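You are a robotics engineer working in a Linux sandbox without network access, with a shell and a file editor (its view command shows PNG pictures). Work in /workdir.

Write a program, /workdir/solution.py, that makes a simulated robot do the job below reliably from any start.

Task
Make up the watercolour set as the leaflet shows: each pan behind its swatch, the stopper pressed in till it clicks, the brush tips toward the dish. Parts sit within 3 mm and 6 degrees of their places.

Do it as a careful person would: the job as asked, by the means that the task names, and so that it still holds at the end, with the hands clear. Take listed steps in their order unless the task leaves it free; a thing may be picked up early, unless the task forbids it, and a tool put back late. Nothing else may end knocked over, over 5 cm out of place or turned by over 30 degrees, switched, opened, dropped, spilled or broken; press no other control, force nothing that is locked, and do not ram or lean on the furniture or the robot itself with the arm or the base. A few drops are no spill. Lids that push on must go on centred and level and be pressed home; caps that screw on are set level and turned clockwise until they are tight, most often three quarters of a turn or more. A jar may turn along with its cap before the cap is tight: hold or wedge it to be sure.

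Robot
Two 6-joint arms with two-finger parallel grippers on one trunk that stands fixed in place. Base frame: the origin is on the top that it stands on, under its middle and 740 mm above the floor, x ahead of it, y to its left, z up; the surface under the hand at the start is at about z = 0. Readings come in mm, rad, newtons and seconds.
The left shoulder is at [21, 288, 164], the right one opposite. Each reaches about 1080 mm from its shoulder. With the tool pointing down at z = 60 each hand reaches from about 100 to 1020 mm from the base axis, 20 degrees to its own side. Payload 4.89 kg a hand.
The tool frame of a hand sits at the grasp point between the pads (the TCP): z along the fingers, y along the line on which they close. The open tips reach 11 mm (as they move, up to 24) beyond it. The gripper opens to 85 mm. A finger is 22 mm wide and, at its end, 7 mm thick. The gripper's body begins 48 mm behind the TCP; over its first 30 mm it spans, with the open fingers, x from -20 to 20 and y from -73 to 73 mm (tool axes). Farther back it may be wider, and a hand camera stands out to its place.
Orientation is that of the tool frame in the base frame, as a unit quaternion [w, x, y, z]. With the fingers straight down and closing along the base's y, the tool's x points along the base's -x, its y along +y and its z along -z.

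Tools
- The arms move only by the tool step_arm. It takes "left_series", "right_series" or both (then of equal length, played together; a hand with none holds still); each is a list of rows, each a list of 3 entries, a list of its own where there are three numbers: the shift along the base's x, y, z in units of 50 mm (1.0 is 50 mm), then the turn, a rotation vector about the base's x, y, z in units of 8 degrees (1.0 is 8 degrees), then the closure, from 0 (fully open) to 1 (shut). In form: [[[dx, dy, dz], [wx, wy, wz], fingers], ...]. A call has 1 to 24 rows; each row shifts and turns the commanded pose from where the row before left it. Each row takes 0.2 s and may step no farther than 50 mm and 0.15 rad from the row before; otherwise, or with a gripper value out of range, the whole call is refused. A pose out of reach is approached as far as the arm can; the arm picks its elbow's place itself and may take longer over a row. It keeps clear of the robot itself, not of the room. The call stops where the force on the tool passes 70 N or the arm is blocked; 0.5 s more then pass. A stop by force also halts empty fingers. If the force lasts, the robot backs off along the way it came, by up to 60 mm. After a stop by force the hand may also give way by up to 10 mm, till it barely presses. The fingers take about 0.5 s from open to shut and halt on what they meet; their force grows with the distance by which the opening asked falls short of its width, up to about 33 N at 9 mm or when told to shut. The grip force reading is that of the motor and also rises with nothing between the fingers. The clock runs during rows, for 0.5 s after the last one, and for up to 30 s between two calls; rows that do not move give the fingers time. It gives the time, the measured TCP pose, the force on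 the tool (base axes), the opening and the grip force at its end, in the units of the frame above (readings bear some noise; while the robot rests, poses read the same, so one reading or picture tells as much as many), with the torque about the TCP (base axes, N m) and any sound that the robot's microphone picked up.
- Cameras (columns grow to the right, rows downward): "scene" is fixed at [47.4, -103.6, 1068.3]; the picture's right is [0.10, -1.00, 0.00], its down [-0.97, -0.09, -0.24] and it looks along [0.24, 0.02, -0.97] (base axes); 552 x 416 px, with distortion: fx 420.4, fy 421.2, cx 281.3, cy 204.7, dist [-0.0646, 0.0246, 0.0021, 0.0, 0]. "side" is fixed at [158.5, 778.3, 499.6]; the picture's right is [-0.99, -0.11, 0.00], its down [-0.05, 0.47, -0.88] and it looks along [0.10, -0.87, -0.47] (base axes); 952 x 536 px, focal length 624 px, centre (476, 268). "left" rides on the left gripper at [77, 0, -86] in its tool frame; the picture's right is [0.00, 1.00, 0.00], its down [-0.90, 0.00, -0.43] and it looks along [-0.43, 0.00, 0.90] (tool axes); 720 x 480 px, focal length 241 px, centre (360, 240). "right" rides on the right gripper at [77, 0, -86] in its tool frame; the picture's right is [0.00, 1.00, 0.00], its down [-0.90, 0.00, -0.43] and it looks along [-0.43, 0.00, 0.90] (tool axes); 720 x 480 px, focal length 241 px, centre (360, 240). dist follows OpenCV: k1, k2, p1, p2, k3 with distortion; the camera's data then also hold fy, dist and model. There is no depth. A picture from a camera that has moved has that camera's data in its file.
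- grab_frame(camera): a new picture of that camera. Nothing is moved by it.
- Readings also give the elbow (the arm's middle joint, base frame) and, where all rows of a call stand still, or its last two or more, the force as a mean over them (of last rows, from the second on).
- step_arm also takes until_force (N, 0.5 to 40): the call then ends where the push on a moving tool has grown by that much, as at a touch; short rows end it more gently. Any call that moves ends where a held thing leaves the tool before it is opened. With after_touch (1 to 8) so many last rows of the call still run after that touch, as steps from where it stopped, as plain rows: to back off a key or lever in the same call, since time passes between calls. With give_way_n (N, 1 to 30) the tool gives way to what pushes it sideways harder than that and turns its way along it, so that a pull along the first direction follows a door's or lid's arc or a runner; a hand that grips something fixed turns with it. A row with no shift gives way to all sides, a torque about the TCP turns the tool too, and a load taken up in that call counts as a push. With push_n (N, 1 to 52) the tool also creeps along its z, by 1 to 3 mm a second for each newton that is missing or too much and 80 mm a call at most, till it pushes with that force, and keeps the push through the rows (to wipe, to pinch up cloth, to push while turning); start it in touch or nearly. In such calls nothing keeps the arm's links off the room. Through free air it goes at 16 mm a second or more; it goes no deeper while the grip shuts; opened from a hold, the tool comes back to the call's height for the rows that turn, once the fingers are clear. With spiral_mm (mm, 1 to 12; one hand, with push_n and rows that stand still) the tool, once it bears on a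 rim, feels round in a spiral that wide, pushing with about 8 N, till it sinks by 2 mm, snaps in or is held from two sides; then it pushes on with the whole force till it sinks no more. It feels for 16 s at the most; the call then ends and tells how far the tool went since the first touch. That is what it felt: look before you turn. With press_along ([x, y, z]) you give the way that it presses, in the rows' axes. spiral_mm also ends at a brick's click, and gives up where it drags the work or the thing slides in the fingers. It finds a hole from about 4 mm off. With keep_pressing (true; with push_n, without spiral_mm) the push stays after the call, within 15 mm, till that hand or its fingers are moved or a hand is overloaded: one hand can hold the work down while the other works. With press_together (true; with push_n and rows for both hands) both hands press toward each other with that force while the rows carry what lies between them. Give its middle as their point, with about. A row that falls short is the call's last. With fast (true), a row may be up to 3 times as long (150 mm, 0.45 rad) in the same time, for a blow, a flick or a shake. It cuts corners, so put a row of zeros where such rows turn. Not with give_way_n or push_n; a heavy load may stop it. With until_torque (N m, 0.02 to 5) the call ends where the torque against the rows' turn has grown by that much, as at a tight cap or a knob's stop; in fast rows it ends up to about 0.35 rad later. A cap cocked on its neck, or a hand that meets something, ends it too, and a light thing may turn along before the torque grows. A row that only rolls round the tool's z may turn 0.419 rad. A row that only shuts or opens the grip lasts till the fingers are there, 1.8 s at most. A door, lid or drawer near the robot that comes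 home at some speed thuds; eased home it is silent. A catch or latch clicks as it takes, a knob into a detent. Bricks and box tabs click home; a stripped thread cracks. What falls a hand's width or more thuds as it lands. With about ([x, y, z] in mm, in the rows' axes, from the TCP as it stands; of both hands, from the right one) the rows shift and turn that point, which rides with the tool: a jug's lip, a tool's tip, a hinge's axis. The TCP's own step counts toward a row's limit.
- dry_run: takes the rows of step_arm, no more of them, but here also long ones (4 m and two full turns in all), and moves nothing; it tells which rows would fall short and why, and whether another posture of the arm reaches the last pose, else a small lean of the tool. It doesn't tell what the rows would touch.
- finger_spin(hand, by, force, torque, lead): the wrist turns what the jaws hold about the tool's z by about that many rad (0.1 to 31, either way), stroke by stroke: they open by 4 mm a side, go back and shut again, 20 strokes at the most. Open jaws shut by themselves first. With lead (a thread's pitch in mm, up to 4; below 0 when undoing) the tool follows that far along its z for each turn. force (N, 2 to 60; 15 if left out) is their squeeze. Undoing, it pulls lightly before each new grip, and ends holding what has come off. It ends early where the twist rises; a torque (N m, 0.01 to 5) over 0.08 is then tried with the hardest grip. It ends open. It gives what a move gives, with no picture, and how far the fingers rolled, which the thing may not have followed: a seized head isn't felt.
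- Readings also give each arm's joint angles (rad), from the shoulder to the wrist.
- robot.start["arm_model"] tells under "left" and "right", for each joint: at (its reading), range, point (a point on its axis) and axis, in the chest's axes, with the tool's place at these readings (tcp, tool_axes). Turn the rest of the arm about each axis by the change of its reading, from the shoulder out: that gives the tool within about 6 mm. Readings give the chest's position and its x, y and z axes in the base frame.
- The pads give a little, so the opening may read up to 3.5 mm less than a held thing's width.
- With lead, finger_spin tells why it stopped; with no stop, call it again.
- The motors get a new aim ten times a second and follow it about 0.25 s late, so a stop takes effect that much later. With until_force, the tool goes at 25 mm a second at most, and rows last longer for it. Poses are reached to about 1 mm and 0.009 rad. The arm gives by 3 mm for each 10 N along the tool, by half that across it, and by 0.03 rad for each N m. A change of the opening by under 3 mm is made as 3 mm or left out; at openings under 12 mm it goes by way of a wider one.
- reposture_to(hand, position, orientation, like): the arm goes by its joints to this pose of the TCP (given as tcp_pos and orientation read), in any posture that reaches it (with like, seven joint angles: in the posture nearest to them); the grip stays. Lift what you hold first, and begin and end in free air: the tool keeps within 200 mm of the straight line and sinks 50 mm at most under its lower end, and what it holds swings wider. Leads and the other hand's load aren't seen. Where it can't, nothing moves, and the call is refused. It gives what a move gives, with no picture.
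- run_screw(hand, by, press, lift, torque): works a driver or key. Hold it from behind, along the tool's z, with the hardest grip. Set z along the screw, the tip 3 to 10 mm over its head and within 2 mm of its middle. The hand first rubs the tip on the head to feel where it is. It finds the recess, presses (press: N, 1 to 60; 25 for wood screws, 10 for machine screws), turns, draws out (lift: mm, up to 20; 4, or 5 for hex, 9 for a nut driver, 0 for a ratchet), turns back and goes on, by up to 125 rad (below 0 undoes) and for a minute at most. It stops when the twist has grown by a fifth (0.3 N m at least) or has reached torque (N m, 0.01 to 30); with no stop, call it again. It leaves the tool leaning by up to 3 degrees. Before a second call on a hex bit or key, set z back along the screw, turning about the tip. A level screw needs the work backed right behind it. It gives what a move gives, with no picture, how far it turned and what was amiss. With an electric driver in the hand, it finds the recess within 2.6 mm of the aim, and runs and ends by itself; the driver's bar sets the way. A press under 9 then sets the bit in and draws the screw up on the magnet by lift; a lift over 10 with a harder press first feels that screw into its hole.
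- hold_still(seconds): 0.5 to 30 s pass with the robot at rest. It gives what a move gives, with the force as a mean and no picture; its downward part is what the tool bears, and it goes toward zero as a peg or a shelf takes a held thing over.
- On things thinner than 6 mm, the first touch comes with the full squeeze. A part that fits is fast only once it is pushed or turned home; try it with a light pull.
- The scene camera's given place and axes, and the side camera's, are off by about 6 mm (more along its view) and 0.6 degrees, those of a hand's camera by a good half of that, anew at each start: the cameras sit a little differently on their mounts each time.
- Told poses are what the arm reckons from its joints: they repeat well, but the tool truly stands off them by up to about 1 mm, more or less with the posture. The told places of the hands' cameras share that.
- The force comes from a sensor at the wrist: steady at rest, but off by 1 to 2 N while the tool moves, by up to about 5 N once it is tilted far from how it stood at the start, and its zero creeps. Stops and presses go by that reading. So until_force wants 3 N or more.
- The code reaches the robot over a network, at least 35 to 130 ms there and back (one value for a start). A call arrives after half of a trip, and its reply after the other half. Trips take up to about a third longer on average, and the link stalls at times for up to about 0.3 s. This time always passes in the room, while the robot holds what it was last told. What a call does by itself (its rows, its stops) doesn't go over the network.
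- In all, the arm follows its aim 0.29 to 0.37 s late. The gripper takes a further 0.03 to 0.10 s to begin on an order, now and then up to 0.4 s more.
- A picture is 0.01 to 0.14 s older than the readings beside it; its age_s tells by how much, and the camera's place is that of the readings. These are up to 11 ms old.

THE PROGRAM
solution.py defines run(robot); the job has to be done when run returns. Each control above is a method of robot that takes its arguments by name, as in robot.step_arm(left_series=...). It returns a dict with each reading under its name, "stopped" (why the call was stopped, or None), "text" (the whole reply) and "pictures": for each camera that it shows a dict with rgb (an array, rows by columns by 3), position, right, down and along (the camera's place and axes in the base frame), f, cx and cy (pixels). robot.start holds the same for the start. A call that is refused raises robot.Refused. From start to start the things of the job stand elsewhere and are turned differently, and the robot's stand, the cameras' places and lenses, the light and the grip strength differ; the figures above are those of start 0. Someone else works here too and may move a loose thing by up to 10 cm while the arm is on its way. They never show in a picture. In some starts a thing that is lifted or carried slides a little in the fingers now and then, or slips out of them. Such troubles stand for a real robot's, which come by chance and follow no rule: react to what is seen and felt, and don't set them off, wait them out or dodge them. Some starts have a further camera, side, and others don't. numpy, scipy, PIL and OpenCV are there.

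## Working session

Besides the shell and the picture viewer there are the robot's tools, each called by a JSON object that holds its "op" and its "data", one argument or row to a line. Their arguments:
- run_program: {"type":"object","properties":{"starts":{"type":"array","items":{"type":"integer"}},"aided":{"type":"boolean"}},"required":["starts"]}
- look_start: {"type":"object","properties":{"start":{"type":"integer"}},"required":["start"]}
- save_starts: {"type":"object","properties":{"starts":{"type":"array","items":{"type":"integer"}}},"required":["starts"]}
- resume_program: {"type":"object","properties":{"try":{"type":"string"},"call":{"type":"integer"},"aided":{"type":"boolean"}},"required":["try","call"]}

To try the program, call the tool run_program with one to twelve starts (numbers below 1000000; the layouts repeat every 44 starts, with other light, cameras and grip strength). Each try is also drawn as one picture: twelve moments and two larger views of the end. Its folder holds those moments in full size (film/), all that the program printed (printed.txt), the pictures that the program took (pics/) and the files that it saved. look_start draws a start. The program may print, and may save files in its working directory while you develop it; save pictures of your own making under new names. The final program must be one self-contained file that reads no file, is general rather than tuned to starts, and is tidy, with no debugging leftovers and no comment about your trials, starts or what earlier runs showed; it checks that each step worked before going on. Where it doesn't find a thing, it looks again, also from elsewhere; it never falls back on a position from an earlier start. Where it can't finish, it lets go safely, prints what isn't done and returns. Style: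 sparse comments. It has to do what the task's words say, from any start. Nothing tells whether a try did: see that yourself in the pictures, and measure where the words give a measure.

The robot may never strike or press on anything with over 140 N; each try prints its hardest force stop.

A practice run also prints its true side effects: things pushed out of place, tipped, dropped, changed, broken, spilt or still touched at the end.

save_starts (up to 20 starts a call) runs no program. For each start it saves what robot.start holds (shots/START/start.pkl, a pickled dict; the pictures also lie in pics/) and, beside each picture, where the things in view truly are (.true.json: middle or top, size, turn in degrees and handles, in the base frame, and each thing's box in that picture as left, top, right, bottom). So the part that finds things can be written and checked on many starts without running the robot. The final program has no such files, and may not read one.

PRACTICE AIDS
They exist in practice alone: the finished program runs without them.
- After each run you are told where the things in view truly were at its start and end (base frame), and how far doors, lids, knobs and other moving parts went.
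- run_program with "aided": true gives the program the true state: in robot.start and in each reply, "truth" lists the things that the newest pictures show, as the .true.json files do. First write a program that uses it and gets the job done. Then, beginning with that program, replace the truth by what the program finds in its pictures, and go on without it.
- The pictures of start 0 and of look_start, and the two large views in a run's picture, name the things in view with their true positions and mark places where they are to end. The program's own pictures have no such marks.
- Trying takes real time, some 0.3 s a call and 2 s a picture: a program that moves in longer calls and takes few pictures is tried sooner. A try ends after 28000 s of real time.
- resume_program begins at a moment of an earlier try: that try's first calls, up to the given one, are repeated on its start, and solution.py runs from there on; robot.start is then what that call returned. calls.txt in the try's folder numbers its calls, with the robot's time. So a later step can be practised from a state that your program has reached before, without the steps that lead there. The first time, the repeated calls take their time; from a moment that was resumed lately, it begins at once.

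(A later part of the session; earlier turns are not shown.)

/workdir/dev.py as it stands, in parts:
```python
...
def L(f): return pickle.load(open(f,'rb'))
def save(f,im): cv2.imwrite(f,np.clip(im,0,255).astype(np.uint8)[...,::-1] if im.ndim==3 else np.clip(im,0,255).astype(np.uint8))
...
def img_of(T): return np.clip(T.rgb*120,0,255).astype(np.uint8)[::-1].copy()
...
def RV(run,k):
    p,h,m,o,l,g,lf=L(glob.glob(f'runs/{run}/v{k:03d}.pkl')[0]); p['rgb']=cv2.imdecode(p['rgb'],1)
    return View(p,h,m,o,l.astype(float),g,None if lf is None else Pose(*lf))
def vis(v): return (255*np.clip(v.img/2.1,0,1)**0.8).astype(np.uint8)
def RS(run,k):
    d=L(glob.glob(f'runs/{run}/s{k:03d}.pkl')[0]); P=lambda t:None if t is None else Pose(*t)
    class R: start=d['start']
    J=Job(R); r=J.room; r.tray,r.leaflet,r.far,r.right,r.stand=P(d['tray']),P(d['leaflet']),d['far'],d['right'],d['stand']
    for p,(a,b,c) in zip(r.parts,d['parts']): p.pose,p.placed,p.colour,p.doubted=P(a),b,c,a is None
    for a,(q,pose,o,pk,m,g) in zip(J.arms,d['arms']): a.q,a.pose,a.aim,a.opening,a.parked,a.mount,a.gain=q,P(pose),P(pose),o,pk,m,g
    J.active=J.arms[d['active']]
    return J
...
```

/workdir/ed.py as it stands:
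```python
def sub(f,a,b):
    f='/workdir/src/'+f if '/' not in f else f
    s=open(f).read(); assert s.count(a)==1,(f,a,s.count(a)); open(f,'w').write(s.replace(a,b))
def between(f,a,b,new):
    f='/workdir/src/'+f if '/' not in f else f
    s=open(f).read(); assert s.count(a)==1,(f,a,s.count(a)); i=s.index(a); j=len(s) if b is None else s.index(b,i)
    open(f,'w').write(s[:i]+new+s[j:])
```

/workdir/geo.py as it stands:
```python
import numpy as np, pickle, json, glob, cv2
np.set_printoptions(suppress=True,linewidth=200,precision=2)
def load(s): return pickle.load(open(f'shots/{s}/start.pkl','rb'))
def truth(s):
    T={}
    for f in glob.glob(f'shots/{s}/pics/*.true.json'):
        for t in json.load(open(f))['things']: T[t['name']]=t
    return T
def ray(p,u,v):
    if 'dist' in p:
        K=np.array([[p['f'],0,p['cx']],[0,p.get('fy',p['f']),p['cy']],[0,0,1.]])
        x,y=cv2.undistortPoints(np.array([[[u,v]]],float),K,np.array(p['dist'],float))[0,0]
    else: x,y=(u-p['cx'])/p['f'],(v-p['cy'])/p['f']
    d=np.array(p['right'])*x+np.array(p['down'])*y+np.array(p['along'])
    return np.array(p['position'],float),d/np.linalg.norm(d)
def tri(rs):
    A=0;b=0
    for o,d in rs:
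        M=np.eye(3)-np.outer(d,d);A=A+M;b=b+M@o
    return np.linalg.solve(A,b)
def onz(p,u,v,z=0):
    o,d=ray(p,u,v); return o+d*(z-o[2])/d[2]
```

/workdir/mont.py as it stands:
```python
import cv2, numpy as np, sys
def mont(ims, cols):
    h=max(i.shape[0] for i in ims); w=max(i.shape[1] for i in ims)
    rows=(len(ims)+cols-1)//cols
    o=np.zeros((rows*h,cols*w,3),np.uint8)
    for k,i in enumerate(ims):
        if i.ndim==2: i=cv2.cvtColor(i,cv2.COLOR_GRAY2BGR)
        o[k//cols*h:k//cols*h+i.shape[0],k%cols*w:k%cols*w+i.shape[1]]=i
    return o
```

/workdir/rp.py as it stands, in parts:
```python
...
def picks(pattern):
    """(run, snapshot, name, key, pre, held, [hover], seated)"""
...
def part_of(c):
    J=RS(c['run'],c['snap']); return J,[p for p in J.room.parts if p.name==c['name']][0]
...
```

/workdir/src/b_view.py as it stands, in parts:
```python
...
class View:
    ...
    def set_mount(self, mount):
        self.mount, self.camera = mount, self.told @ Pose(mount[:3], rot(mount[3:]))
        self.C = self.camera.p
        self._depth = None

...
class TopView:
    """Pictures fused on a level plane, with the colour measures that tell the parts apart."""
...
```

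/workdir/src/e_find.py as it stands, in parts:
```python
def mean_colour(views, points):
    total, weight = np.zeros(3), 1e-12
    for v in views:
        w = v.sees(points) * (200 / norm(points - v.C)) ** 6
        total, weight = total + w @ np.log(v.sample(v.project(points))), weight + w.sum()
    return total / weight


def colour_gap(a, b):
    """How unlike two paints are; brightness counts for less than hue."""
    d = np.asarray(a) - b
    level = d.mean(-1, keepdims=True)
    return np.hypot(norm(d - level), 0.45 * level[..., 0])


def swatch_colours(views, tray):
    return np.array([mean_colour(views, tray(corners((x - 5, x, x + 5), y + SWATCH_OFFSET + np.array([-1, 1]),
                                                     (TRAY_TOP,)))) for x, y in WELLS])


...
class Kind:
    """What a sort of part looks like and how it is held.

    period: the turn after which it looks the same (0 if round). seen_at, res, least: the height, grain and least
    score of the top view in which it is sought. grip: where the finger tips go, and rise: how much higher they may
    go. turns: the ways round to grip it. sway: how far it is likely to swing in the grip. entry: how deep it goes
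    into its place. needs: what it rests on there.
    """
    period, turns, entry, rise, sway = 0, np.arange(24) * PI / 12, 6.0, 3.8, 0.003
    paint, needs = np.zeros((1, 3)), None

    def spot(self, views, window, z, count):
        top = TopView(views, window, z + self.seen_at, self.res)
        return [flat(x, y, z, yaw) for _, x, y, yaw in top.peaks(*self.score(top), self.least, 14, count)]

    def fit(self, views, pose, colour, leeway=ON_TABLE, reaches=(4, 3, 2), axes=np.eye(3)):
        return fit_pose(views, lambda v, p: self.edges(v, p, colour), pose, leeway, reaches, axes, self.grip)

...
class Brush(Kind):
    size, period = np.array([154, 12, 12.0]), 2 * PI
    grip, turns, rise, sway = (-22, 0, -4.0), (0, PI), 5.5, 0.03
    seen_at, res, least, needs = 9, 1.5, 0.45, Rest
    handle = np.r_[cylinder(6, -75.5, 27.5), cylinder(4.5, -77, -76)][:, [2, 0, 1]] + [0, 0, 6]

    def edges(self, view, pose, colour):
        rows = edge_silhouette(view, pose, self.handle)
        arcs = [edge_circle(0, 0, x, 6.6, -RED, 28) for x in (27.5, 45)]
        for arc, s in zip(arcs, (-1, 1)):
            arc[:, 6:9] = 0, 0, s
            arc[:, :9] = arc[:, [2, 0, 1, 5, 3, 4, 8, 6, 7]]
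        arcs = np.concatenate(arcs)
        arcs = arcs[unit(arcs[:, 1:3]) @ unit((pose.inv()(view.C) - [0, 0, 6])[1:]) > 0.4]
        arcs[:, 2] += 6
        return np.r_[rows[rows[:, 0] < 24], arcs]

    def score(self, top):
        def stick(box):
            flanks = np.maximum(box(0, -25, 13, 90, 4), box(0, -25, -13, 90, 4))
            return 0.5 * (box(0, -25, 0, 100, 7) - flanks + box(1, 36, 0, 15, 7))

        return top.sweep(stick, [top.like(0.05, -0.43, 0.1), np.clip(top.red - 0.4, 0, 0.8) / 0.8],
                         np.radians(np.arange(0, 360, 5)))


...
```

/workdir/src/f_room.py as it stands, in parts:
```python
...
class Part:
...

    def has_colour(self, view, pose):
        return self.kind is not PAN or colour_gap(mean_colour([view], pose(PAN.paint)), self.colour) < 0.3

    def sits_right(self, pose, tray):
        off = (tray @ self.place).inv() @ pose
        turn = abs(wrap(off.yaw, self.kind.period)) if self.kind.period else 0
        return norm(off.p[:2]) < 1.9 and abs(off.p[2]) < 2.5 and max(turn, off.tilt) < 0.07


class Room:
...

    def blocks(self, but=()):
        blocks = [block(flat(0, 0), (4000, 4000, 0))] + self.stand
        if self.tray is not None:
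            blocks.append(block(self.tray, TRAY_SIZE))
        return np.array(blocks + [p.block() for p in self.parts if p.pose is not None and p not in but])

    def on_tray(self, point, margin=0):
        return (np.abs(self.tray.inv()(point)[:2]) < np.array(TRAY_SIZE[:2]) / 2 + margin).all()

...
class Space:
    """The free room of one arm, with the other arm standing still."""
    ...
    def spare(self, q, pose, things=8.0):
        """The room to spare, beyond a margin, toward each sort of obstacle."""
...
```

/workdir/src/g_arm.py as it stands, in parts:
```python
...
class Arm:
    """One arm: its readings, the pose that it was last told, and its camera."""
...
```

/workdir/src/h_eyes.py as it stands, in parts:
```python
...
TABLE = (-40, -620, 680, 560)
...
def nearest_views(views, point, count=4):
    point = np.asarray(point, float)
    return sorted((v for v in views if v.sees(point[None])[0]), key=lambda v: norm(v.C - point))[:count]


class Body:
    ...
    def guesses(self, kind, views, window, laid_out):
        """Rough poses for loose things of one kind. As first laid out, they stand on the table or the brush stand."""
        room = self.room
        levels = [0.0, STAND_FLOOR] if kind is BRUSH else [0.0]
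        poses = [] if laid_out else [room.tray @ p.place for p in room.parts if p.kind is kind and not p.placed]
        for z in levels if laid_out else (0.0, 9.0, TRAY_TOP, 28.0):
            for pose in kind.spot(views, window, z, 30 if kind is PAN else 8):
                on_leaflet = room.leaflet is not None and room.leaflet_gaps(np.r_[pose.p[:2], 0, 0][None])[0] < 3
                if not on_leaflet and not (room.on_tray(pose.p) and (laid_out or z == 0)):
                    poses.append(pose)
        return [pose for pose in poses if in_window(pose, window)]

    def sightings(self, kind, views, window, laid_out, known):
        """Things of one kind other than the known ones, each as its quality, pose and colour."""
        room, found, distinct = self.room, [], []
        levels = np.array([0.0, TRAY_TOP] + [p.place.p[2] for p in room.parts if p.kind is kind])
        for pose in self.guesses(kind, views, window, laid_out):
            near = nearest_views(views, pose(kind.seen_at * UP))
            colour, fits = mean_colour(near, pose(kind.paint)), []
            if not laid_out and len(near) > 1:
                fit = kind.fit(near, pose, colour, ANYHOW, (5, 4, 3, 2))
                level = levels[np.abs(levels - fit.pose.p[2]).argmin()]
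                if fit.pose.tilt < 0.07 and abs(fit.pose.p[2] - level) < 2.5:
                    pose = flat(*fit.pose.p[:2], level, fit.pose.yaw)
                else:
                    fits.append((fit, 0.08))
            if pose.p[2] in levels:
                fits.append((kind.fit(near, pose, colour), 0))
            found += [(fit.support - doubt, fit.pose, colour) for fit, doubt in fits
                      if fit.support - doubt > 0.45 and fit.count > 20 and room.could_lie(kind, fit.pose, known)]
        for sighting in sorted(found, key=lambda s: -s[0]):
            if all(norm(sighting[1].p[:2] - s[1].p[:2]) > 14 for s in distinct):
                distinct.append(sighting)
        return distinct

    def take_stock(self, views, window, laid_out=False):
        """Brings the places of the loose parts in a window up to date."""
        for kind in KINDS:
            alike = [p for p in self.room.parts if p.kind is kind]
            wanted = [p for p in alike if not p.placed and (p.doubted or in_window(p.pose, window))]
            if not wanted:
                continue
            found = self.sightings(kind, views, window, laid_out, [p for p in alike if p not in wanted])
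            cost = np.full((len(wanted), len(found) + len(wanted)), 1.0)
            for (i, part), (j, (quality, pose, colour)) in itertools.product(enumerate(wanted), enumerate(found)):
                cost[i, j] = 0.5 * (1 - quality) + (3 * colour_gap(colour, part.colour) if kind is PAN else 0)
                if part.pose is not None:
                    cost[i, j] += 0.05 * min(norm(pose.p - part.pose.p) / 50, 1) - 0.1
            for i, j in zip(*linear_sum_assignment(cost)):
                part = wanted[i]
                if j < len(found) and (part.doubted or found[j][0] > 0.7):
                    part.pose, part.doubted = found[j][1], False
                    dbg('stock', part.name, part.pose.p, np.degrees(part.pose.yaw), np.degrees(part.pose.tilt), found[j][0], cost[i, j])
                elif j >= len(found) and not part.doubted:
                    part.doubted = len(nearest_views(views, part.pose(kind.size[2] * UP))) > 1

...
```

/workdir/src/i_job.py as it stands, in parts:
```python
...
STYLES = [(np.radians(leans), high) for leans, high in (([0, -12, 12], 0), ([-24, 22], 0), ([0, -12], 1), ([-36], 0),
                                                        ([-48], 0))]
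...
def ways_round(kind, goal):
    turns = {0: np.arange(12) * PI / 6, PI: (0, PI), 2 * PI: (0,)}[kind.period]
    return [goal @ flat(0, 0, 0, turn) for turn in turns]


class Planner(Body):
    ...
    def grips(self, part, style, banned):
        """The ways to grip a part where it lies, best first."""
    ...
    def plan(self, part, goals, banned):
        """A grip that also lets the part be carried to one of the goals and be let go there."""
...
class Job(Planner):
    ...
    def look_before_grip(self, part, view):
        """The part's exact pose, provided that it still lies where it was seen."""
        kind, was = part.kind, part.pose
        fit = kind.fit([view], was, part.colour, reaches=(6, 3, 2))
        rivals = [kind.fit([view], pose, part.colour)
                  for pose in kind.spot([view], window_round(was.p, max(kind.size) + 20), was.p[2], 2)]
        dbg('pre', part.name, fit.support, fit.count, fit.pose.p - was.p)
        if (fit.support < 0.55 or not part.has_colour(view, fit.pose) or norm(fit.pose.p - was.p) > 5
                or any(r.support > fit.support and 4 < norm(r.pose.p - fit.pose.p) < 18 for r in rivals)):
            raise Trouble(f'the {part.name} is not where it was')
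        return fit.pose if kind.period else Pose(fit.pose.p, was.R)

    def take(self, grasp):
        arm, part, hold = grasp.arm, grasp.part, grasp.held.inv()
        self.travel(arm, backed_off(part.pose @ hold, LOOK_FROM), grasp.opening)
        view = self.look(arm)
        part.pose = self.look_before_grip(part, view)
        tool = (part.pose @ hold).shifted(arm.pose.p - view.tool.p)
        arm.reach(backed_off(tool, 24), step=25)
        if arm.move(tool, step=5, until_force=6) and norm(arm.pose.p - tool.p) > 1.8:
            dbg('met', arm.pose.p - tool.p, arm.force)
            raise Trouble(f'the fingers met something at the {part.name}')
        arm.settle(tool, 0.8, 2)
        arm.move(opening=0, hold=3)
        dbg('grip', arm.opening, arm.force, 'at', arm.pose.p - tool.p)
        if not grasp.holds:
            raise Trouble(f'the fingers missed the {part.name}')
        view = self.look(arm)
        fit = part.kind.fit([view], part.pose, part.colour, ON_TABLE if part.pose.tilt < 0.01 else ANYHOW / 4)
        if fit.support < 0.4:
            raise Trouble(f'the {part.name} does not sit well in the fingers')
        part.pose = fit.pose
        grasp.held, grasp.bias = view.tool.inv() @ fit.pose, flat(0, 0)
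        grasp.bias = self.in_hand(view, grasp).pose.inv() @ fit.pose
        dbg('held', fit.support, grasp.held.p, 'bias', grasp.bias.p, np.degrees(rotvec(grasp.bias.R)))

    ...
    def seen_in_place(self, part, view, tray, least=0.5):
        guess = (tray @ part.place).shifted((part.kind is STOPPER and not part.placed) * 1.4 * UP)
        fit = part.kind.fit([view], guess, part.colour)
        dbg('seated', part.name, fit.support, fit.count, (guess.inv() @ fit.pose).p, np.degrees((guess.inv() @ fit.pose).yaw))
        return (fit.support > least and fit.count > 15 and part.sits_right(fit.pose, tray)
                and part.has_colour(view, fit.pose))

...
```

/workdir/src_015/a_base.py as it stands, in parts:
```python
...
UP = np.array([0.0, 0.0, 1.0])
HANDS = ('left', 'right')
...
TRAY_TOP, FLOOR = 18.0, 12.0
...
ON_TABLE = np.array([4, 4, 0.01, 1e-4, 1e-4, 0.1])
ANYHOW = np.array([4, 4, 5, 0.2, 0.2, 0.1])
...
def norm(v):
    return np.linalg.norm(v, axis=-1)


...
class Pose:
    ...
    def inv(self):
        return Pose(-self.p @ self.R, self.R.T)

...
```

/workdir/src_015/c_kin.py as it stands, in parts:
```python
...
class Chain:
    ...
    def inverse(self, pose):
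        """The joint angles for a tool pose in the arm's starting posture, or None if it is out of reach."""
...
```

View /workdir/v/a.png

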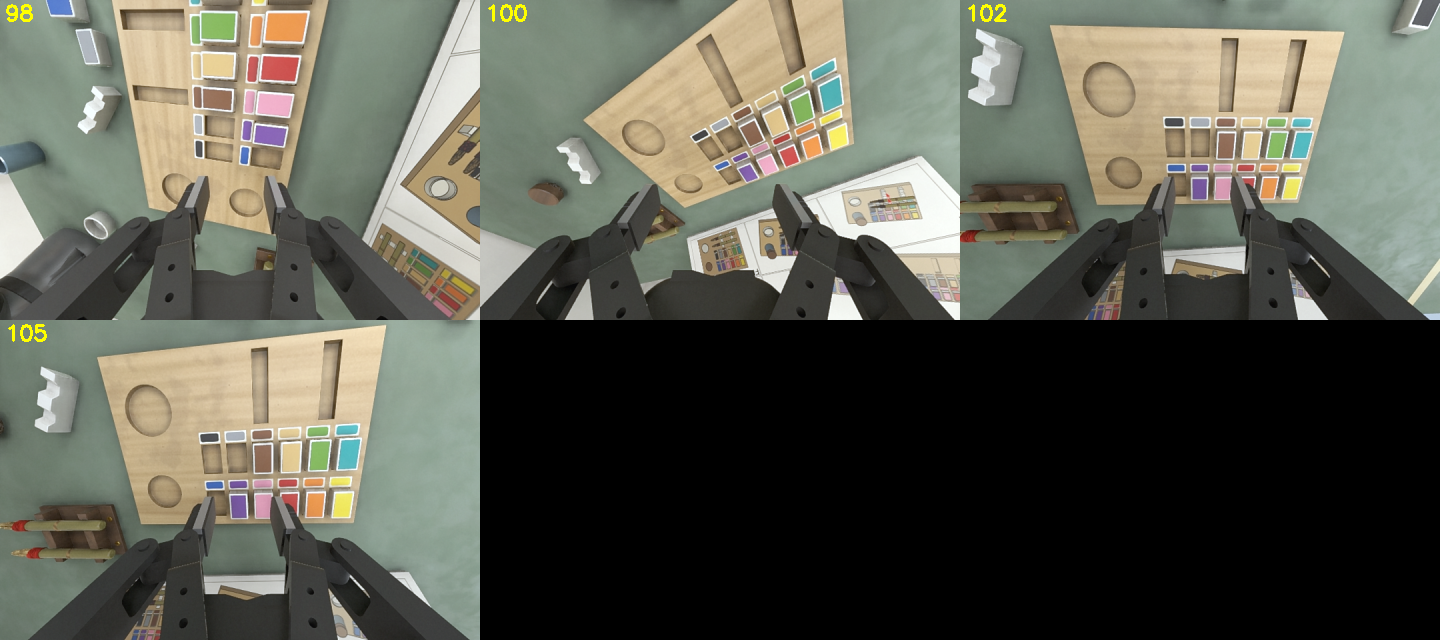

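```bash
cd /workdir && awk '/v98\]/{exit} {print}' runs/016_start17/printed.txt | grep -v -E "tray|^  hand|^grip|^held|^\[v[0-9]+\] held|down 0" | grep -v -E "seated .* (1.0|0.[89])" | sed -E 's/(\[v[0-9]+\] ){3,}(\[v[0-9]+\])/..\2/' | cut -c1-130 | head -70
```

```text
..[v11] stock yellow pan [373.75  69.95  -0.  ] 101.36 0.0 1.0 0.43
stock red pan [418.66 178.52   0.  ] 62.68 0.0 0.99 0.61
stock pink pan [313.23 282.54  -0.  ] 1.93 0.0 1.0 0.33
stock purple pan [476.91  23.41  -0.  ] 16.11 0.0 0.99 0.25
stock blue pan [226.62 187.82  -0.  ] 77.71 0.0 1.0 0.41
stock teal pan [426.07  63.55  -0.  ] 118.57 0.0 1.0 0.24
stock green pan [485.18 136.09   0.  ] 107.84 0.0 1.0 0.19
stock beige pan [341.9  204.66   0.  ] 77.3 0.0 1.0 0.23
stock brown pan [431.59 247.27   0.  ] 91.18 0.0 1.0 0.42
stock grey pan [221.62 -33.76  -0.  ] 3.09 0.0 1.0 0.09
stock black pan [243.65  99.35  -0.  ] 85.06 0.0 1.0 0.34
stock left rest [ 299.19 -292.45    0.  ] 58.23 0.0 1.0 0.0
stock right rest [212.82 -98.29   0.  ] 140.41 0.0 1.0 0.0
stock dish [ 147.96 -300.93    0.  ] -0.0 0.0 0.99 0.01
stock pot [  46.29 -181.17   -0.  ] 1.65 0.0 0.96 0.02
stock stopper [ 311.82 -404.91    0.  ] 3.99 0.0 0.92 0.04
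stock back brush [ 443.76 -351.66   18.  ] -89.83 0.0 0.99 0.01
stock front brush [ 487.64 -351.85   18.  ] -89.81 0.0 0.91 0.05
[s0] plan yellow pan ('right', 0, 0) 0 44.0 41.6 True
[v12] pre yellow pan 1.0 50 [-0.3   0.28  0.  ]
..[v27] stock red pan [418.51 178.58   0.  ] 62.55 0.0 1.0 0.51
stock pink pan [313.09 282.61  -0.  ] 2.43 0.0 1.0 0.24
stock purple pan [477.02  23.54  -0.  ] 16.3 0.0 1.0 0.15
stock blue pan [226.51 187.87  -0.  ] 77.37 0.0 1.0 0.32
stock teal pan [425.99  63.53  -0.  ] 118.18 0.0 1.0 0.14
stock green pan [485.02 136.13   0.  ] 107.77 0.0 1.0 0.1
stock beige pan [341.67 204.74  -0.  ] 77.17 0.0 1.0 0.12
stock brown pan [431.39 247.37   0.  ] 91.19 0.0 1.0 0.32
stock grey pan [221.69 -33.75  -0.  ] 3.06 0.0 1.0 -0.01
stock black pan [243.71  99.35  -0.  ] 85.21 0.0 0.99 0.3
stock left rest [ 299.26 -292.45    0.  ] 58.23 0.0 1.0 -0.1
stock right rest [212.85 -98.24   0.  ] 140.46 0.0 0.99 -0.1
stock dish [ 148.05 -301.01    0.  ] 0.01 0.0 1.0 -0.1
stock pot [  46.15 -181.14   -0.  ] -2.26 0.0 0.99 -0.1
stock stopper [ 311.88 -404.96    0.  ] -7.58 0.0 0.91 -0.05
stock back brush [ 443.95 -351.78   18.  ] -89.93 0.0 0.96 -0.08
stock front brush [ 487.96 -351.9    18.  ] -89.87 0.0 0.93 -0.07
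[v28] stock stopper [ 312.02 -404.69    0.  ] -4.57 0.0 0.89 -0.04
stock back brush [ 444.13 -351.81   18.  ] -89.95 0.0 0.87 -0.04
stock front brush [ 488.32 -351.87   18.  ] -90.08 0.0 0.89 -0.05
[v29] stock left rest [ 299.74 -292.25   -0.  ] 58.2 0.0 1.0 -0.1
stock back brush [ 443.35 -351.71   17.15] -90.09 12.91 0.9 -0.05
stock front brush [ 490.48 -351.77   17.09] -90.11 13.06 0.9 -0.05
[v30] stock purple pan [477.35  23.69  -0.  ] 16.24 0.0 1.0 0.1
[v31] stock red pan [418.81 178.55  -0.  ] 62.56 0.0 1.0 0.45
stock purple pan [477.46  23.66  -0.  ] 16.41 0.0 1.0 0.19
stock teal pan [426.29  63.79  -0.  ] 118.15 0.0 1.0 0.12
stock green pan [485.32 136.21  -0.  ] 107.78 0.0 1.0 0.05
stock beige pan [342.08 204.77  -0.  ] 77.13 0.0 1.0 0.19
stock black pan [244.09  99.46  -0.  ] 85.1 0.0 0.88 0.29
[v32] stock red pan [418.66 178.57   0.  ] 62.42 0.0 1.0 0.37
stock pink pan [313.59 282.71  -0.  ] 2.19 0.0 1.0 0.17
stock green pan [485.33 136.13  -0.  ] 107.66 0.0 0.99 0.04
stock beige pan [342.16 204.92  -0.  ] 76.84 0.0 1.0 0.03
stock brown pan [431.81 247.34  -0.  ] 91.48 0.0 1.0 0.17
[v33] [v34] stock left rest [ 300.96 -293.41    0.52] 58.09 4.57 0.92 -0.06
stock dish [ 148.83 -301.     -0.  ] -0.26 0.0 0.99 -0.09
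stock stopper [ 312.6  -404.74   -0.  ] -3.11 0.0 0.94 -0.07
[v35] stock left rest [ 299.91 -292.44   -0.  ] 58.24 0.0 1.0 -0.1
stock dish [ 148.9  -300.94   -0.  ] 0.02 0.0 0.98 -0.09
[v36] stock grey pan [221.84 -33.76   0.  ] 3.15 0.0 1.0 -0.01
stock right rest [213.05 -98.25   0.  ] 140.46 0.0 1.0 -0.1
[v37] stock blue pan [227.14 188.17  -0.  ] 77.35 0.0 1.0 0.34
stock beige pan [342.02 204.88   0.  ] 76.93 0.0 1.0 0.14
stock black pan [243.98  99.46  -0.  ] 85.17 0.0 0.88 0.25
[v38] stock pink pan [313.59 283.     0.  ] 2.39 0.0 1.0 0.17
stock blue pan [226.97 188.23  -0.  ] 77.19 0.0 1.0 0.33
stock beige pan [342.29 205.03   0.  ] 76.91 0.0 0.99 -0.02
[v39] [v40] stock back brush [ 444.38 -351.62   18.  ] -89.93 0.0 0.82 -0.01
stock front brush [ 487.54 -351.76   18.6 ] -89.93 6.52 0.83 -0.01
```

```bash
cd /workdir && awk '/v40\]/{f=1} /v98\]/{exit} f' runs/016_start17/printed.txt | grep -E "^[a-z]+ pan:|plan|stock (orange|blue|grey)|pre (orange|blue|grey)" | sed -E 's/(\[v[0-9]+\] ){3,}(\[v[0-9]+\])/..\2/' | cut -c1-110 | head -40; cat > u20.py <<'E'
from rp import *
run=sys.argv[1]
J=RS(run,0); V=[RV(run,k) for k in range(12)]
for v in V: v.leaflet=J.room.leaflet; v.set_mount(J.arms[HANDS.index(v.hand)].mount)
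S=J.sightings(PAN,V,TABLE,True,[])
for q,p,c in S:
    g=np.array([colour_gap(c,x.colour) for x in J.room.parts[:12]]); i=np.argsort(g)
    print(round(q,2),p.p[:2].round(),c,J.room.parts[i[0]].name,J.room.parts[i[0]].colour,g[i[:2]],J.room.parts[i[1]].name)
save('v/a.png',np.hstack([img_of(TopView(V,(100,-220,560,340),16,0.9)),cv2.resize(vis(V[2]),(934,623))]))
E
python u20.py 016_start17
```

```text
[v41] stock grey pan [ 388.28 -129.39   17.3 ] 92.68 19.75 0.48 0.45
[v48] stock orange pan [178.99 108.99  -0.  ] 128.08 0.0 0.97 0.95
[s1] plan orange pan ('left', 180, 0) 0 44.0 200.4 True
[v49] pre orange pan 1.0 50 [-0.6   0.16  0.  ]
[s2] plan red pan ('left', 0, 0) 0 44.0 271.3 True
[s3] plan pink pan ('left', 0, 0) 0 44.0 293.4 True
[s4] plan purple pan ('left', 0, 0) 0 44.0 321.8 True
[s5] [s6] plan blue pan ('left', 180, 0) 0 44.0 356.3 False
[v67] pre blue pan 1.0 50 [-0.2  -0.48  0.  ]
[s7] [s8] plan blue pan ('left', 0, 0) 0 44.0 380.7 False
[v69] pre blue pan 1.0 50 [0.46 0.82 0.  ]
[s9] [s10] plan blue pan ('left', 180, 0) 0 44.0 407.2 False
[v71] pre blue pan 1.0 50 [0.67 0.82 0.  ]
[s11] [s12] plan blue pan ('left', 0, 0) 0 44.0 433.0 False
[v73] pre blue pan 1.0 50 [0.5  1.01 0.  ]
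[s13] [s14] plan blue pan ('left', 180, 0) 0 44.0 458.9 False
[v75] pre blue pan 1.0 50 [0.67 0.78 0.  ]
[s15] [s16] plan blue pan ('left', 0, 0) 0 44.0 484.6 False
[v77] pre blue pan 1.0 50 [0.69 0.74 0.  ]
[s17] [s18] plan blue pan ('left', 180, 0) 0 44.0 510.4 False
[v79] pre blue pan 1.0 50 [0.68 0.72 0.  ]
[s19] plan teal pan ('left', 180, 0) 0 44.0 536.2 True
[s20] plan green pan ('left', 180, 0) 0 44.0 566.8 True
[s21] plan beige pan ('left', 180, 0) 0 44.0 594.8 True
[s22] plan brown pan ('left', 180, 0) 0 44.0 626.7 True
[s23] plan grey pan ('left', 180, 12) 0 44.0 654.9 True
1.0 [374.  70.] [ 0.55  0.51 -0.6 ] yellow pan [ 0.54  0.5  -0.78] [0.14 0.41] orange pan
1.0 [244.  99.] [-0.65 -0.63 -0.59] black pan [-0.89 -0.88 -0.85] [0.11 0.35] grey pan
1.0 [432. 247.] [ 0.02 -0.31 -0.56] brown pan [-0.09 -0.49 -0.83] [0.14 0.28] beige pan
1.0 [426.  64.] [-0.8   0.17  0.2 ] teal pan [-0.87  0.2   0.24] [0.08 0.47] blue pan
1.0 [179. 109.] [ 0.56  0.15 -0.43] beige pan [ 0.48  0.34 -0.08] [0.31 0.32] brown pan
1.0 [485. 136.] [-0.18  0.22 -0.58] green pan [-0.22  0.2  -0.68] [0.06 0.43] beige pan
1.0 [227. 188.] [-0.7  -0.27  0.34] blue pan [-0.94 -0.41  0.26] [0.14 0.5 ] teal pan
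1.0 [342. 205.] [0.53 0.42 0.06] beige pan [ 0.48  0.34 -0.08] [0.08 0.38] pink pan
1.0 [222. -34.] [0.17 0.22 0.27] grey pan [0.11 0.15 0.2 ] [0.03 0.31] pink pan
1.0 [313. 283.] [0.52 0.27 0.44] pink pan [0.52 0.14 0.32] [0.11 0.24] grey pan
0.99 [477.  23.] [-0.15 -0.51  0.21] purple pan [-0.19 -0.63  0.18] [0.08 0.49] grey pan
0.99 [419. 179.] [ 0.41 -0.65 -0.69] red pan [ 0.32 -0.93 -1.01] [0.2  0.47] brown pan
```

View /workdir/v/a.png

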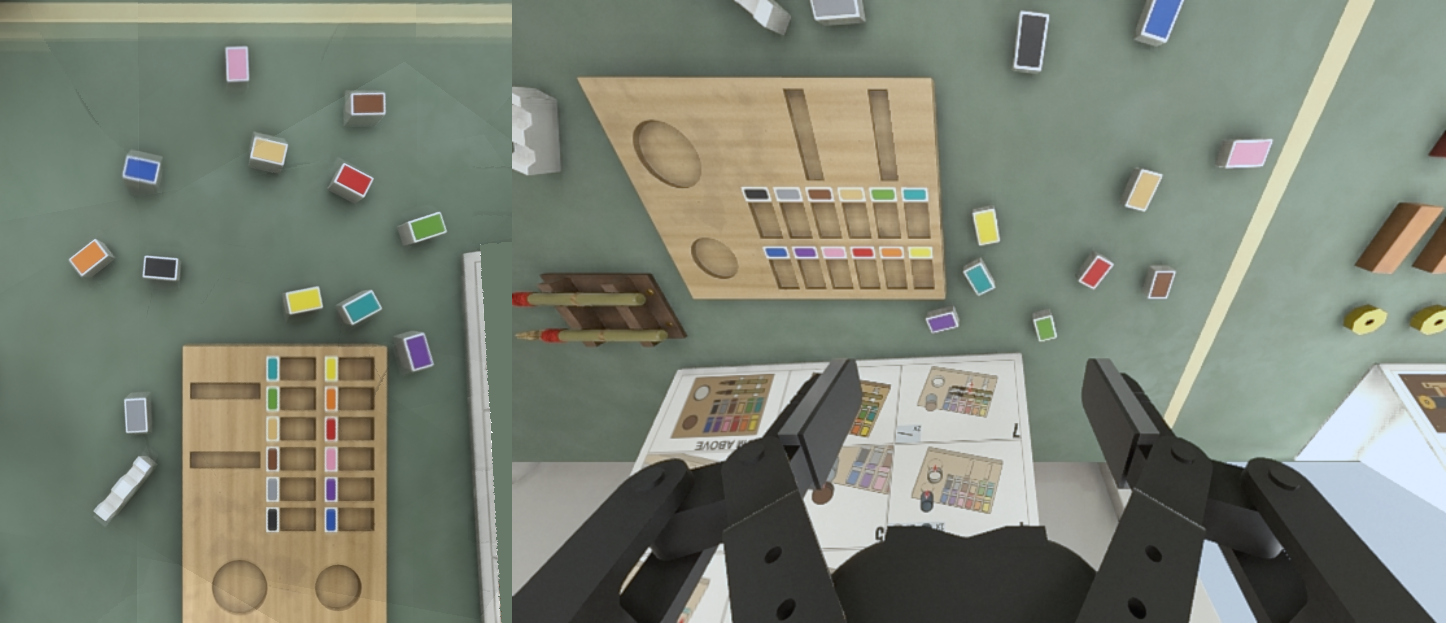

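```bash
cd /workdir && grep -c dry runs/016_start17/printed.txt; grep dry runs/016_start17/printed.txt | head -3; cat > u21.py <<'E'
from rp import *
Arm.can_follow=lambda s,l:True
for k in (5,7,9,37):
    J=RS('016_start17',k); part=J.room.parts[5]; J.use=lambda a,p=0:None
    print(k,part.pose.p,np.degrees(part.pose.yaw),[(a.parked,a.pose.p) for a in J.arms])
    g=J.plan(part,[J.room.tray@part.place],set()); print(g and g.key)
    if g is None:
        for grasp,others in J.grips(part,STYLES[0],set())[:12:3]:
            sp=Space(J.room,grasp.arm,others,grasp.width+6,[part])
            for pose in ways_round(PAN,J.room.tray@part.place):
                t=pose@grasp.held.inv(); q=grasp.arm.chain.inverse(t)
                print('  ',grasp.key,grasp.park,None if q is None else sp.spare(q,t,0.2))
        print([ (p.name,p.pose.p.round()) for p in J.room.parts if p.pose is not None and J.room.on_tray(p.pose.p) and not p.placed])
E
python u21.py | head -40
```

```text
0
5 [226.97 188.23  -0.  ] 77.19225092856938 [(None, array([418.1, -99.9,  83.3])), (0, array([ 429.9, -297.5,  429.5]))]
None
   ('left', 180, 0) 0 [429.53 245.    87.23 191.07 118.25 342.94  -4.55]
   ('left', 180, 0) 0 [498.56 244.98  87.23 191.08 118.27 342.94  -4.55]
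   ('left', -90, 0) 0 [487.03 204.39  69.03 191.16 117.72 343.09  -3.7 ]
   ('left', -90, 0) 0 [487.03 245.01 105.01 191.17 117.74 343.06  -3.7 ]
   ('left', -90, -12) 0 [487.06 230.51  99.99 188.47 130.32 318.54  -3.7 ]
   ('left', -90, -12) 0 [487.01 199.14 103.01 192.1  124.58 371.53  -3.7 ]
   ('left', 90, 0) 0 [487.03 245.01 105.01 191.17 117.74 343.06  -3.7 ]
   ('left', 90, 0) 0 [487.03 204.39  69.03 191.16 117.72 343.09  -3.7 ]
[('grey pan', array([ 388., -129.,   17.]))]
7 [199.73  -0.13   0.  ] -90.13360326937244 [(None, array([200. ,  -0.1,  71.1])), (0, array([ 429.9, -297.5,  429.5]))]
None
   ('left', 0, 0) 0 [498.56 244.98  87.23 191.08 118.27 342.94  -4.55]
   ('left', 0, 0) 0 [429.53 245.    87.23 191.07 118.25 342.94  -4.55]
   ('left', 0, -12) 0 [441.12 234.62  87.93 179.66  87.14 382.87  -4.2 ]
   ('left', 0, -12) 0 [455.5  255.34  87.13 199.14 164.68 305.48  -4.2 ]
   ('right', 180, -12) 0 [185.9  259.12  87.13 196.78 285.   224.67  -4.2 ]
   ('right', 180, -12) 0 [185.9  259.17  87.93 186.68 373.27 168.21  -4.2 ]
   ('left', 180, 12) 0 [407.16 234.64  87.93 179.66  87.14 382.88  -4.2 ]
   ('left', 180, 12) 0 [524.5  255.32  87.13 199.14 164.71 305.47  -4.2 ]
[('grey pan', array([ 388., -129.,   17.]))]
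9 [199.51   0.3    0.  ] 90.12909797082001 [(None, array([199.6,   0.4,  70.1])), (0, array([ 429.9, -297.5,  429.5]))]
None
   ('left', 180, 0) 0 [429.53 245.    87.23 191.07 118.25 342.94  -4.55]
   ('left', 180, 0) 0 [498.56 244.98  87.23 191.08 118.27 342.94  -4.55]
   ('left', 180, -12) 0 [455.5  255.34  87.13 199.14 164.68 305.48  -4.2 ]
   ('left', 180, -12) 0 [441.12 234.62  87.93 179.66  87.14 382.87  -4.2 ]
   ('right', 0, -12) 0 [185.9  259.17  87.93 186.68 373.27 168.21  -4.2 ]
   ('right', 0, -12) 0 [185.9  259.12  87.13 196.78 285.   224.67  -4.2 ]
   ('left', 0, 12) 0 [524.5  255.32  87.13 199.14 164.71 305.47  -4.2 ]
   ('left', 0, 12) 0 [407.16 234.64  87.93 179.66  87.14 382.88  -4.2 ]
[('grey pan', array([ 388., -129.,   17.]))]
37 [199.77   1.02  -0.  ] 89.76713383115286 [(0, array([429.1, 297.9, 429.5])), (None, array([325.1, -82. , 117.2]))]
('right', 0, 0)
```

```bash
cd /workdir && cat > u22.py <<'E'
from rp import *
D=[]
for d in sorted(glob.glob('runs/01[56]_*')):
    run=d[5:]; J=RS(run,0); sw=np.array([p.colour for p in J.room.parts[:12]])
    V=[RV(run,k) for k in range(12)]
    for v in V: v.leaflet=J.room.leaflet; v.set_mount(J.arms[HANDS.index(v.hand)].mount)
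    seen=set()
    for c in picks(run):
        if 'pan' not in c['name'] or c['held'] is None: continue
        Jc,part=part_of(c); i=Jc.room.parts.index(part)
        v=RV(run,c['pre']); f=PAN.fit([v],part.pose,part.colour,reaches=(6,3,2))
        D.append((run,i,'pre',mean_colour([v],f.pose(PAN.paint)),sw))
        if i not in seen and J.room.parts[i].pose is not None:
            seen.add(i); P=J.room.parts[i].pose; D.append((run,i,'survey',mean_colour(nearest_views(V,P(15*UP)),P(PAN.paint)),sw))
        if c['seated'] is not None and c['hover']:
            k=c['hover'][-1]+1; v=RV(run,k); D.append((run,i,'seated',mean_colour([v],(Jc.room.tray@part.place)(PAN.paint)),sw))
pickle.dump(D,open('col.pkl','wb')); print(len(D))
E
time python u22.py
```

```text
727
real	0m32.319s
user	0m31.031s
sys	0m1.257s
```

```bash
cd /workdir && cat > u23.py <<'E'
from dev import *
D=L('col.pkl'); names='yellow orange red pink purple blue teal green beige brown grey black'.split()
def old(a,b): return colour_gap(a,b)
def gloss(a,b,G=2.2,smax=0.5,lv=0.45,pen=0.0):
    s=np.linspace(0,smax,11)
    B=np.log(np.exp(G*b)[None]+s[:,None])/G
    d=a-B; l=d.mean(-1,keepdims=True)
    return (np.hypot(norm(d-l),lv*l[:,0])+pen*s).min()
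for nm,f in [('old',old)]+[(f'G{G} s{s} lv{lv} p{p}',lambda a,b,G=G,s=s,lv=lv,p=p:gloss(a,b,G,s,lv,p)) for G,s,lv,p in [(2.2,.3,.45,0),(2.2,.5,.45,0),(2.2,.5,.45,.1),(2.2,.5,.3,.1),(1,.3,.45,.1),(1,.3,.3,.1),(2.2,.25,.3,.1)]]:
    T=[];O=[]
    for run,i,what,c,sw in D:
        g=np.array([f(c,s) for s in sw]); T.append(g[i]); O.append(np.delete(g,i).min())
    T,O=np.array(T),np.array(O); w=np.argsort(-T)[:3]; m=np.argsort(O-T)[:3]
    print(nm,'true',np.percentile(T,[50,95,100]),'other',np.percentile(O,[0,5,50]),'margin',np.sort(O-T)[:3],[(names[D[k][1]],D[k][2]) for k in w],[names[D[k][1]] for k in m])
for run,i,what,c,sw in D:
    if old(c,sw[i])>0.25: print(run,names[i],what,c,sw[i],old(c,sw[i]).round(2))
E
python u23.py | cut -c1-260 | head -30
```

```text
old true [0.07 0.16 0.29] other [0.18 0.28 0.46] margin [-0.03  0.07  0.07] [('yellow', 'seated'), ('red', 'survey'), ('yellow', 'pre')] ['beige', 'grey', 'beige']
G2.2 s0.3 lv0.45 p0 true [0.05 0.15 0.29] other [0.11 0.21 0.43] margin [-0.05 -0.04 -0.04] [('yellow', 'seated'), ('yellow', 'pre'), ('yellow', 'seated')] ['grey', 'grey', 'grey']
G2.2 s0.5 lv0.45 p0 true [0.05 0.15 0.29] other [0.07 0.14 0.42] margin [-0.1  -0.09 -0.08] [('yellow', 'seated'), ('yellow', 'pre'), ('yellow', 'seated')] ['grey', 'grey', 'grey']
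G2.2 s0.5 lv0.45 p0.1 true [0.06 0.15 0.29] other [0.12 0.19 0.44] margin [-0.05 -0.04 -0.03] [('yellow', 'seated'), ('yellow', 'pre'), ('yellow', 'seated')] ['grey', 'grey', 'grey']
G2.2 s0.5 lv0.3 p0.1 true [0.04 0.11 0.28] other [0.1  0.15 0.41] margin [-0.01 -0.    0.  ] [('yellow', 'seated'), ('yellow', 'pre'), ('yellow', 'seated')] ['grey', 'grey', 'grey']
G1 s0.3 lv0.45 p0.1 true [0.06 0.15 0.29] other [0.09 0.2  0.45] margin [-0.07 -0.06 -0.06] [('yellow', 'seated'), ('yellow', 'pre'), ('yellow', 'seated')] ['grey', 'grey', 'grey']
G1 s0.3 lv0.3 p0.1 true [0.04 0.11 0.28] other [0.08 0.16 0.41] margin [-0.03 -0.03 -0.02] [('yellow', 'seated'), ('yellow', 'pre'), ('yellow', 'seated')] ['grey', 'grey', 'grey']
G2.2 s0.25 lv0.3 p0.1 true [0.04 0.11 0.28] other [0.11 0.18 0.41] margin [0.   0.01 0.01] [('yellow', 'seated'), ('yellow', 'pre'), ('yellow', 'seated')] ['grey', 'grey', 'beige']
016_start27 red survey [ 0.46 -0.64 -0.67] [ 0.34 -1.   -1.09] 0.26
016_start29 yellow pre [ 0.57  0.51 -0.84] [ 0.61  0.6  -0.49] 0.25
016_start29 yellow seated [ 0.51  0.43 -0.94] [ 0.61  0.6  -0.49] 0.29
```

```bash
cd /workdir && cat > u24.py <<'E'
from dev import *
D=L('col.pkl'); names='yellow orange red pink purple blue teal green beige brown grey black'.split()
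S={}
for run,i,what,c,sw in D:
    S.setdefault(run,sw.copy())
    if what=='survey': S[run][i]=c
def cg(a,b,lv):
    d=a-b; l=d.mean(-1,keepdims=True); return np.hypot(norm(d-l),lv*l[...,0])
for lv in (0.45,0.3):
  for w in (0,0.5,0.75,1):
    T=[];O=[];K=[]
    for run,i,what,c,sw in D:
        if what=='survey': continue
        g=cg(c,w*S[run]+(1-w)*sw,lv); T.append(g[i]); O.append(np.delete(g,i).min()); K.append((names[i],what))
    T,O=np.array(T),np.array(O)
    print(lv,w,'true',np.percentile(T,[50,95,100]),'other',np.percentile(O,[0,5,50]),'margin',np.sort(O-T)[:3],[K[k] for k in np.argsort(-T)[:2]],[K[k][0] for k in np.argsort(O)[:3]])
print([sw[1] for run,i,what,c,sw in D if run=='016_start17'][0], np.array([[sw[1] for r,i,what,c,sw in D if r==run][0] for run in S]).std(0),np.array([[sw[1] for r,i,what,c,sw in D if r==run][0] for run in S]).mean(0))
E
python u24.py | cut -c1-220
```

```text
0.45 0 true [0.08 0.17 0.29] other [0.18 0.27 0.47] margin [-0.03  0.07  0.07] [('yellow', 'seated'), ('yellow', 'pre')] ['beige', 'beige', 'beige']
0.45 0.5 true [0.07 0.15 0.29] other [0.2  0.27 0.47] margin [0.01 0.12 0.12] [('yellow', 'seated'), ('yellow', 'seated')] ['beige', 'beige', 'beige']
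0.45 0.75 true [0.08 0.14 0.32] other [0.21 0.27 0.47] margin [0.04 0.1  0.11] [('yellow', 'seated'), ('yellow', 'seated')] ['beige', 'beige', 'beige']
0.45 1 true [0.08 0.14 0.35] other [0.22 0.27 0.47] margin [0.06 0.09 0.09] [('yellow', 'seated'), ('yellow', 'pre')] ['beige', 'grey', 'beige']
0.3 0 true [0.06 0.14 0.28] other [0.16 0.21 0.43] margin [0.01 0.05 0.05] [('yellow', 'seated'), ('yellow', 'pre')] ['grey', 'grey', 'grey']
0.3 0.5 true [0.06 0.11 0.28] other [0.17 0.21 0.43] margin [0.04 0.09 0.09] [('yellow', 'seated'), ('yellow', 'seated')] ['beige', 'grey', 'grey']
0.3 0.75 true [0.06 0.1  0.3 ] other [0.18 0.21 0.44] margin [0.06 0.1  0.1 ] [('yellow', 'seated'), ('yellow', 'seated')] ['beige', 'beige', 'beige']
0.3 1 true [0.06 0.11 0.33] other [0.17 0.2  0.44] margin [0.08 0.09 0.09] [('yellow', 'seated'), ('yellow', 'pre')] ['grey', 'grey', 'grey']
[ 0.51 -0.05 -1.01] [0.08 0.08 0.14] [ 0.66  0.08 -0.78]
```

```bash
cd /workdir && cat > u24.py <<'E'
from dev import *
D=L('col.pkl'); names='yellow orange red pink purple blue teal green beige brown grey black'.split()
sw17=[sw for run,i,what,c,sw in D if run=='016_start17'][0]; D.append(('016_start17',1,'survey',np.array([0.56,0.15,-0.43]),sw17))
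S={}
for run,i,what,c,sw in D:
    S.setdefault(run,sw.copy())
    if what=='survey': S[run][i]=c
def cg(a,b,lv,k):
    d=(np.log(np.exp(a)+k)-np.log(np.exp(b)+k))*(1+k); l=d.mean(-1,keepdims=True); return np.hypot(norm(d-l),lv*l[...,0])
for k in (0,0.4,1.0):
 for lv in (0.45,0.33):
  for w in (0,0.6):
    T=[];O=[];K=[]
    for run,i,what,c,sw in D:
        if what=='survey' and w: continue
        g=cg(c,w*S[run]+(1-w)*sw,lv,k); T.append(g[i]); O.append(np.delete(g,i).min()); K.append((names[i],what))
    T,O=np.array(T),np.array(O)
    print(k,lv,w,'true',np.percentile(T,[50,95,100]),'other',np.percentile(O,[0,5,50]),'margin',np.sort(O-T)[:3],[K[k] for k in np.argsort(-T)[:2]],[K[k][0] for k in np.argsort(O-T)[:3]])
E
python u24.py | cut -c1-220
```

```text
0 0.45 0 true [0.07 0.16 0.41] other [0.18 0.28 0.46] margin [-0.1  -0.03  0.07] [('orange', 'survey'), ('yellow', 'seated')] ['orange', 'beige', 'grey']
0 0.45 0.6 true [0.07 0.14 0.3 ] other [0.2  0.27 0.47] margin [0.02 0.11 0.12] [('yellow', 'seated'), ('yellow', 'seated')] ['beige', 'beige', 'beige']
0 0.33 0 true [0.06 0.14 0.4 ] other [0.17 0.23 0.42] margin [-0.13  0.    0.05] [('orange', 'survey'), ('yellow', 'seated')] ['orange', 'beige', 'grey']
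0 0.33 0.6 true [0.06 0.11 0.29] other [0.18 0.22 0.44] margin [0.04 0.1  0.1 ] [('yellow', 'seated'), ('yellow', 'seated')] ['beige', 'beige', 'grey']
0.4 0.45 0 true [0.07 0.14 0.3 ] other [0.18 0.29 0.46] margin [-0.03  0.01  0.04] [('orange', 'survey'), ('beige', 'pre')] ['beige', 'orange', 'grey']
0.4 0.45 0.6 true [0.07 0.13 0.2 ] other [0.2  0.27 0.46] margin [0.02 0.11 0.11] [('yellow', 'seated'), ('yellow', 'seated')] ['beige', 'beige', 'grey']
0.4 0.33 0 true [0.06 0.11 0.29] other [0.16 0.23 0.44] margin [0.01 0.01 0.03] [('orange', 'survey'), ('yellow', 'seated')] ['beige', 'orange', 'grey']
0.4 0.33 0.6 true [0.06 0.1  0.19] other [0.18 0.22 0.45] margin [0.05 0.08 0.09] [('yellow', 'seated'), ('yellow', 'seated')] ['beige', 'grey', 'grey']
1.0 0.45 0 true [0.07 0.15 0.24] other [0.18 0.29 0.45] margin [-0.04  0.02  0.04] [('orange', 'survey'), ('orange', 'pre')] ['beige', 'grey', 'grey']
1.0 0.45 0.6 true [0.07 0.15 0.19] other [0.2  0.27 0.45] margin [0.02 0.09 0.1 ] [('beige', 'pre'), ('orange', 'seated')] ['beige', 'grey', 'grey']
1.0 0.33 0 true [0.06 0.12 0.24] other [0.16 0.23 0.44] margin [0.01 0.02 0.03] [('orange', 'survey'), ('orange', 'pre')] ['beige', 'grey', 'grey']
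1.0 0.33 0.6 true [0.06 0.12 0.16] other [0.18 0.21 0.44] margin [0.05 0.07 0.08] [('teal', 'pre'), ('orange', 'seated')] ['beige', 'grey', 'grey']
```

```bash
cd /workdir && python - <<'E'
from ed import *
between('e_find.py',"def colour_gap","def swatch_colours",'''def colour_gap(a, b):
    """How unlike two paints are; brightness counts for less than hue, and dark channels for less than bright ones."""
    d = 2 * (np.logaddexp(a, 0) - np.logaddexp(b, 0))
    level = d.mean(-1, keepdims=True)
    return np.hypot(norm(d - level), 0.35 * level[..., 0])


''')
between('f_room.py',"    def has_colour","    def sits_right","")
sub('f_room.py',"    def blocks(self, but=()):",'''    def colour_miss(self, part, colour):
        """Above 1 where a paint is too unlike a pan's, or much more like another pan's."""
        if part.kind is not PAN:
            return 0.0
        gaps = colour_gap(colour, np.array([p.colour for p in self.parts if p.kind is PAN]))
        return 3 * (2 * colour_gap(colour, part.colour) - gaps.min())

    def has_colour(self, part, view, pose):
        return self.colour_miss(part, mean_colour([view], pose(PAN.paint))) < 1

    def blocks(self, but=()):''')
sub('i_job.py',"not part.has_colour(view, fit.pose)","not self.room.has_colour(part, view, fit.pose)")
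sub('i_job.py',"and part.has_colour(view, fit.pose)","and self.room.has_colour(part, view, fit.pose)")
sub('h_eyes.py',"(3 * colour_gap(colour, part.colour) if kind is PAN else 0)","self.room.colour_miss(part, colour)")
sub('h_eyes.py',"""                    part.pose, part.doubted = found[j][1], False
""","""                    part.pose, part.doubted = found[j][1], False
                    if laid_out and kind is PAN:
                        part.colour = 0.4 * part.colour + 0.6 * found[j][2]
""")
sub('h_eyes.py',"fit.support - doubt > 0.45","fit.support - doubt > 0.6")
sub('h_eyes.py',"""        for z in levels if laid_out else (0.0, 9.0, TRAY_TOP, 28.0):
            for pose in kind.spot(views, window, z, 30 if kind is PAN else 8):
""","""        wider = window + np.array([-1, -1, 1, 1]) * (max(kind.size) / 2 + 12)
        for z in levels if laid_out else (0.0, 9.0, TRAY_TOP, 28.0):
            for pose in kind.spot(views, wider, z, 30 if kind is PAN else 8):
""")
sub('h_eyes.py',"fit = kind.fit(near, pose, colour, ANYHOW, (5, 4, 3, 2))","fit = kind.fit(near, pose, colour, kind.leeway, (5, 4, 3, 2), pose.R)")
sub('i_job.py',"        fit = part.kind.fit([view], part.pose, part.colour, ON_TABLE if part.pose.tilt < 0.01 else ANYHOW / 4)\n",
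"""        leeway = ON_TABLE if part.pose.tilt < 0.01 else part.kind.leeway / 4
        fit = part.kind.fit([view], part.pose, part.colour, leeway, axes=part.pose.R)
""")
sub('e_find.py',"    paint, needs = np.zeros((1, 3)), None","    paint, needs, leeway = np.zeros((1, 3)), None, ANYHOW")
sub('e_find.py',"    seen_at, res, least, needs = 9, 1.5, 0.45, Rest","    seen_at, res, least, needs, leeway = 9, 1.5, 0.45, Rest, ANYHOW * (1, 1, 1, 0.001, 1, 1)")
E
cat runs/01[56]_*/printed.txt | sed -E 's/\[[vs][0-9]+\] //g' | grep "^stock" | awk '{k=($3 ~ /^\[/)?$2:$3; q=$(NF-1); if (q<0.85) print k,q}' | sort | uniq -c | tr '\n' ';'
```

```text
      1 brush 0.53;      1 brush 0.75;      1 brush 0.76;      1 brush 0.77;      1 brush 0.78;      1 brush 0.81;      1 brush 0.82;      1 brush 0.83;      2 brush 0.84;      1 dish 0.71;      1 dish 0.79;      1 pan 0.46;      2 pan 0.48;      2 pan 0.53;      1 pan 0.57;      3 pan 0.61;      1 pan 0.62;      2 pan 0.67;      2 pan 0.68;      1 pan 0.72;      2 pan 0.73;      1 pan 0.74;      3 pan 0.76;      1 pan 0.78;      1 pan 0.79;      1 pan 0.8;      3 pan 0.81;      2 pan 0.82;      2 pan 0.83;      8 pan 0.84;      1 pot 0.62;      1 pot 0.79;      1 pot 0.82;      1 rest 0.64;      1 rest 0.7;      1 rest 0.77;      1 rest 0.8;      3 rest 0.81;      1 rest 0.83;      1 stopper 0.74;
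```

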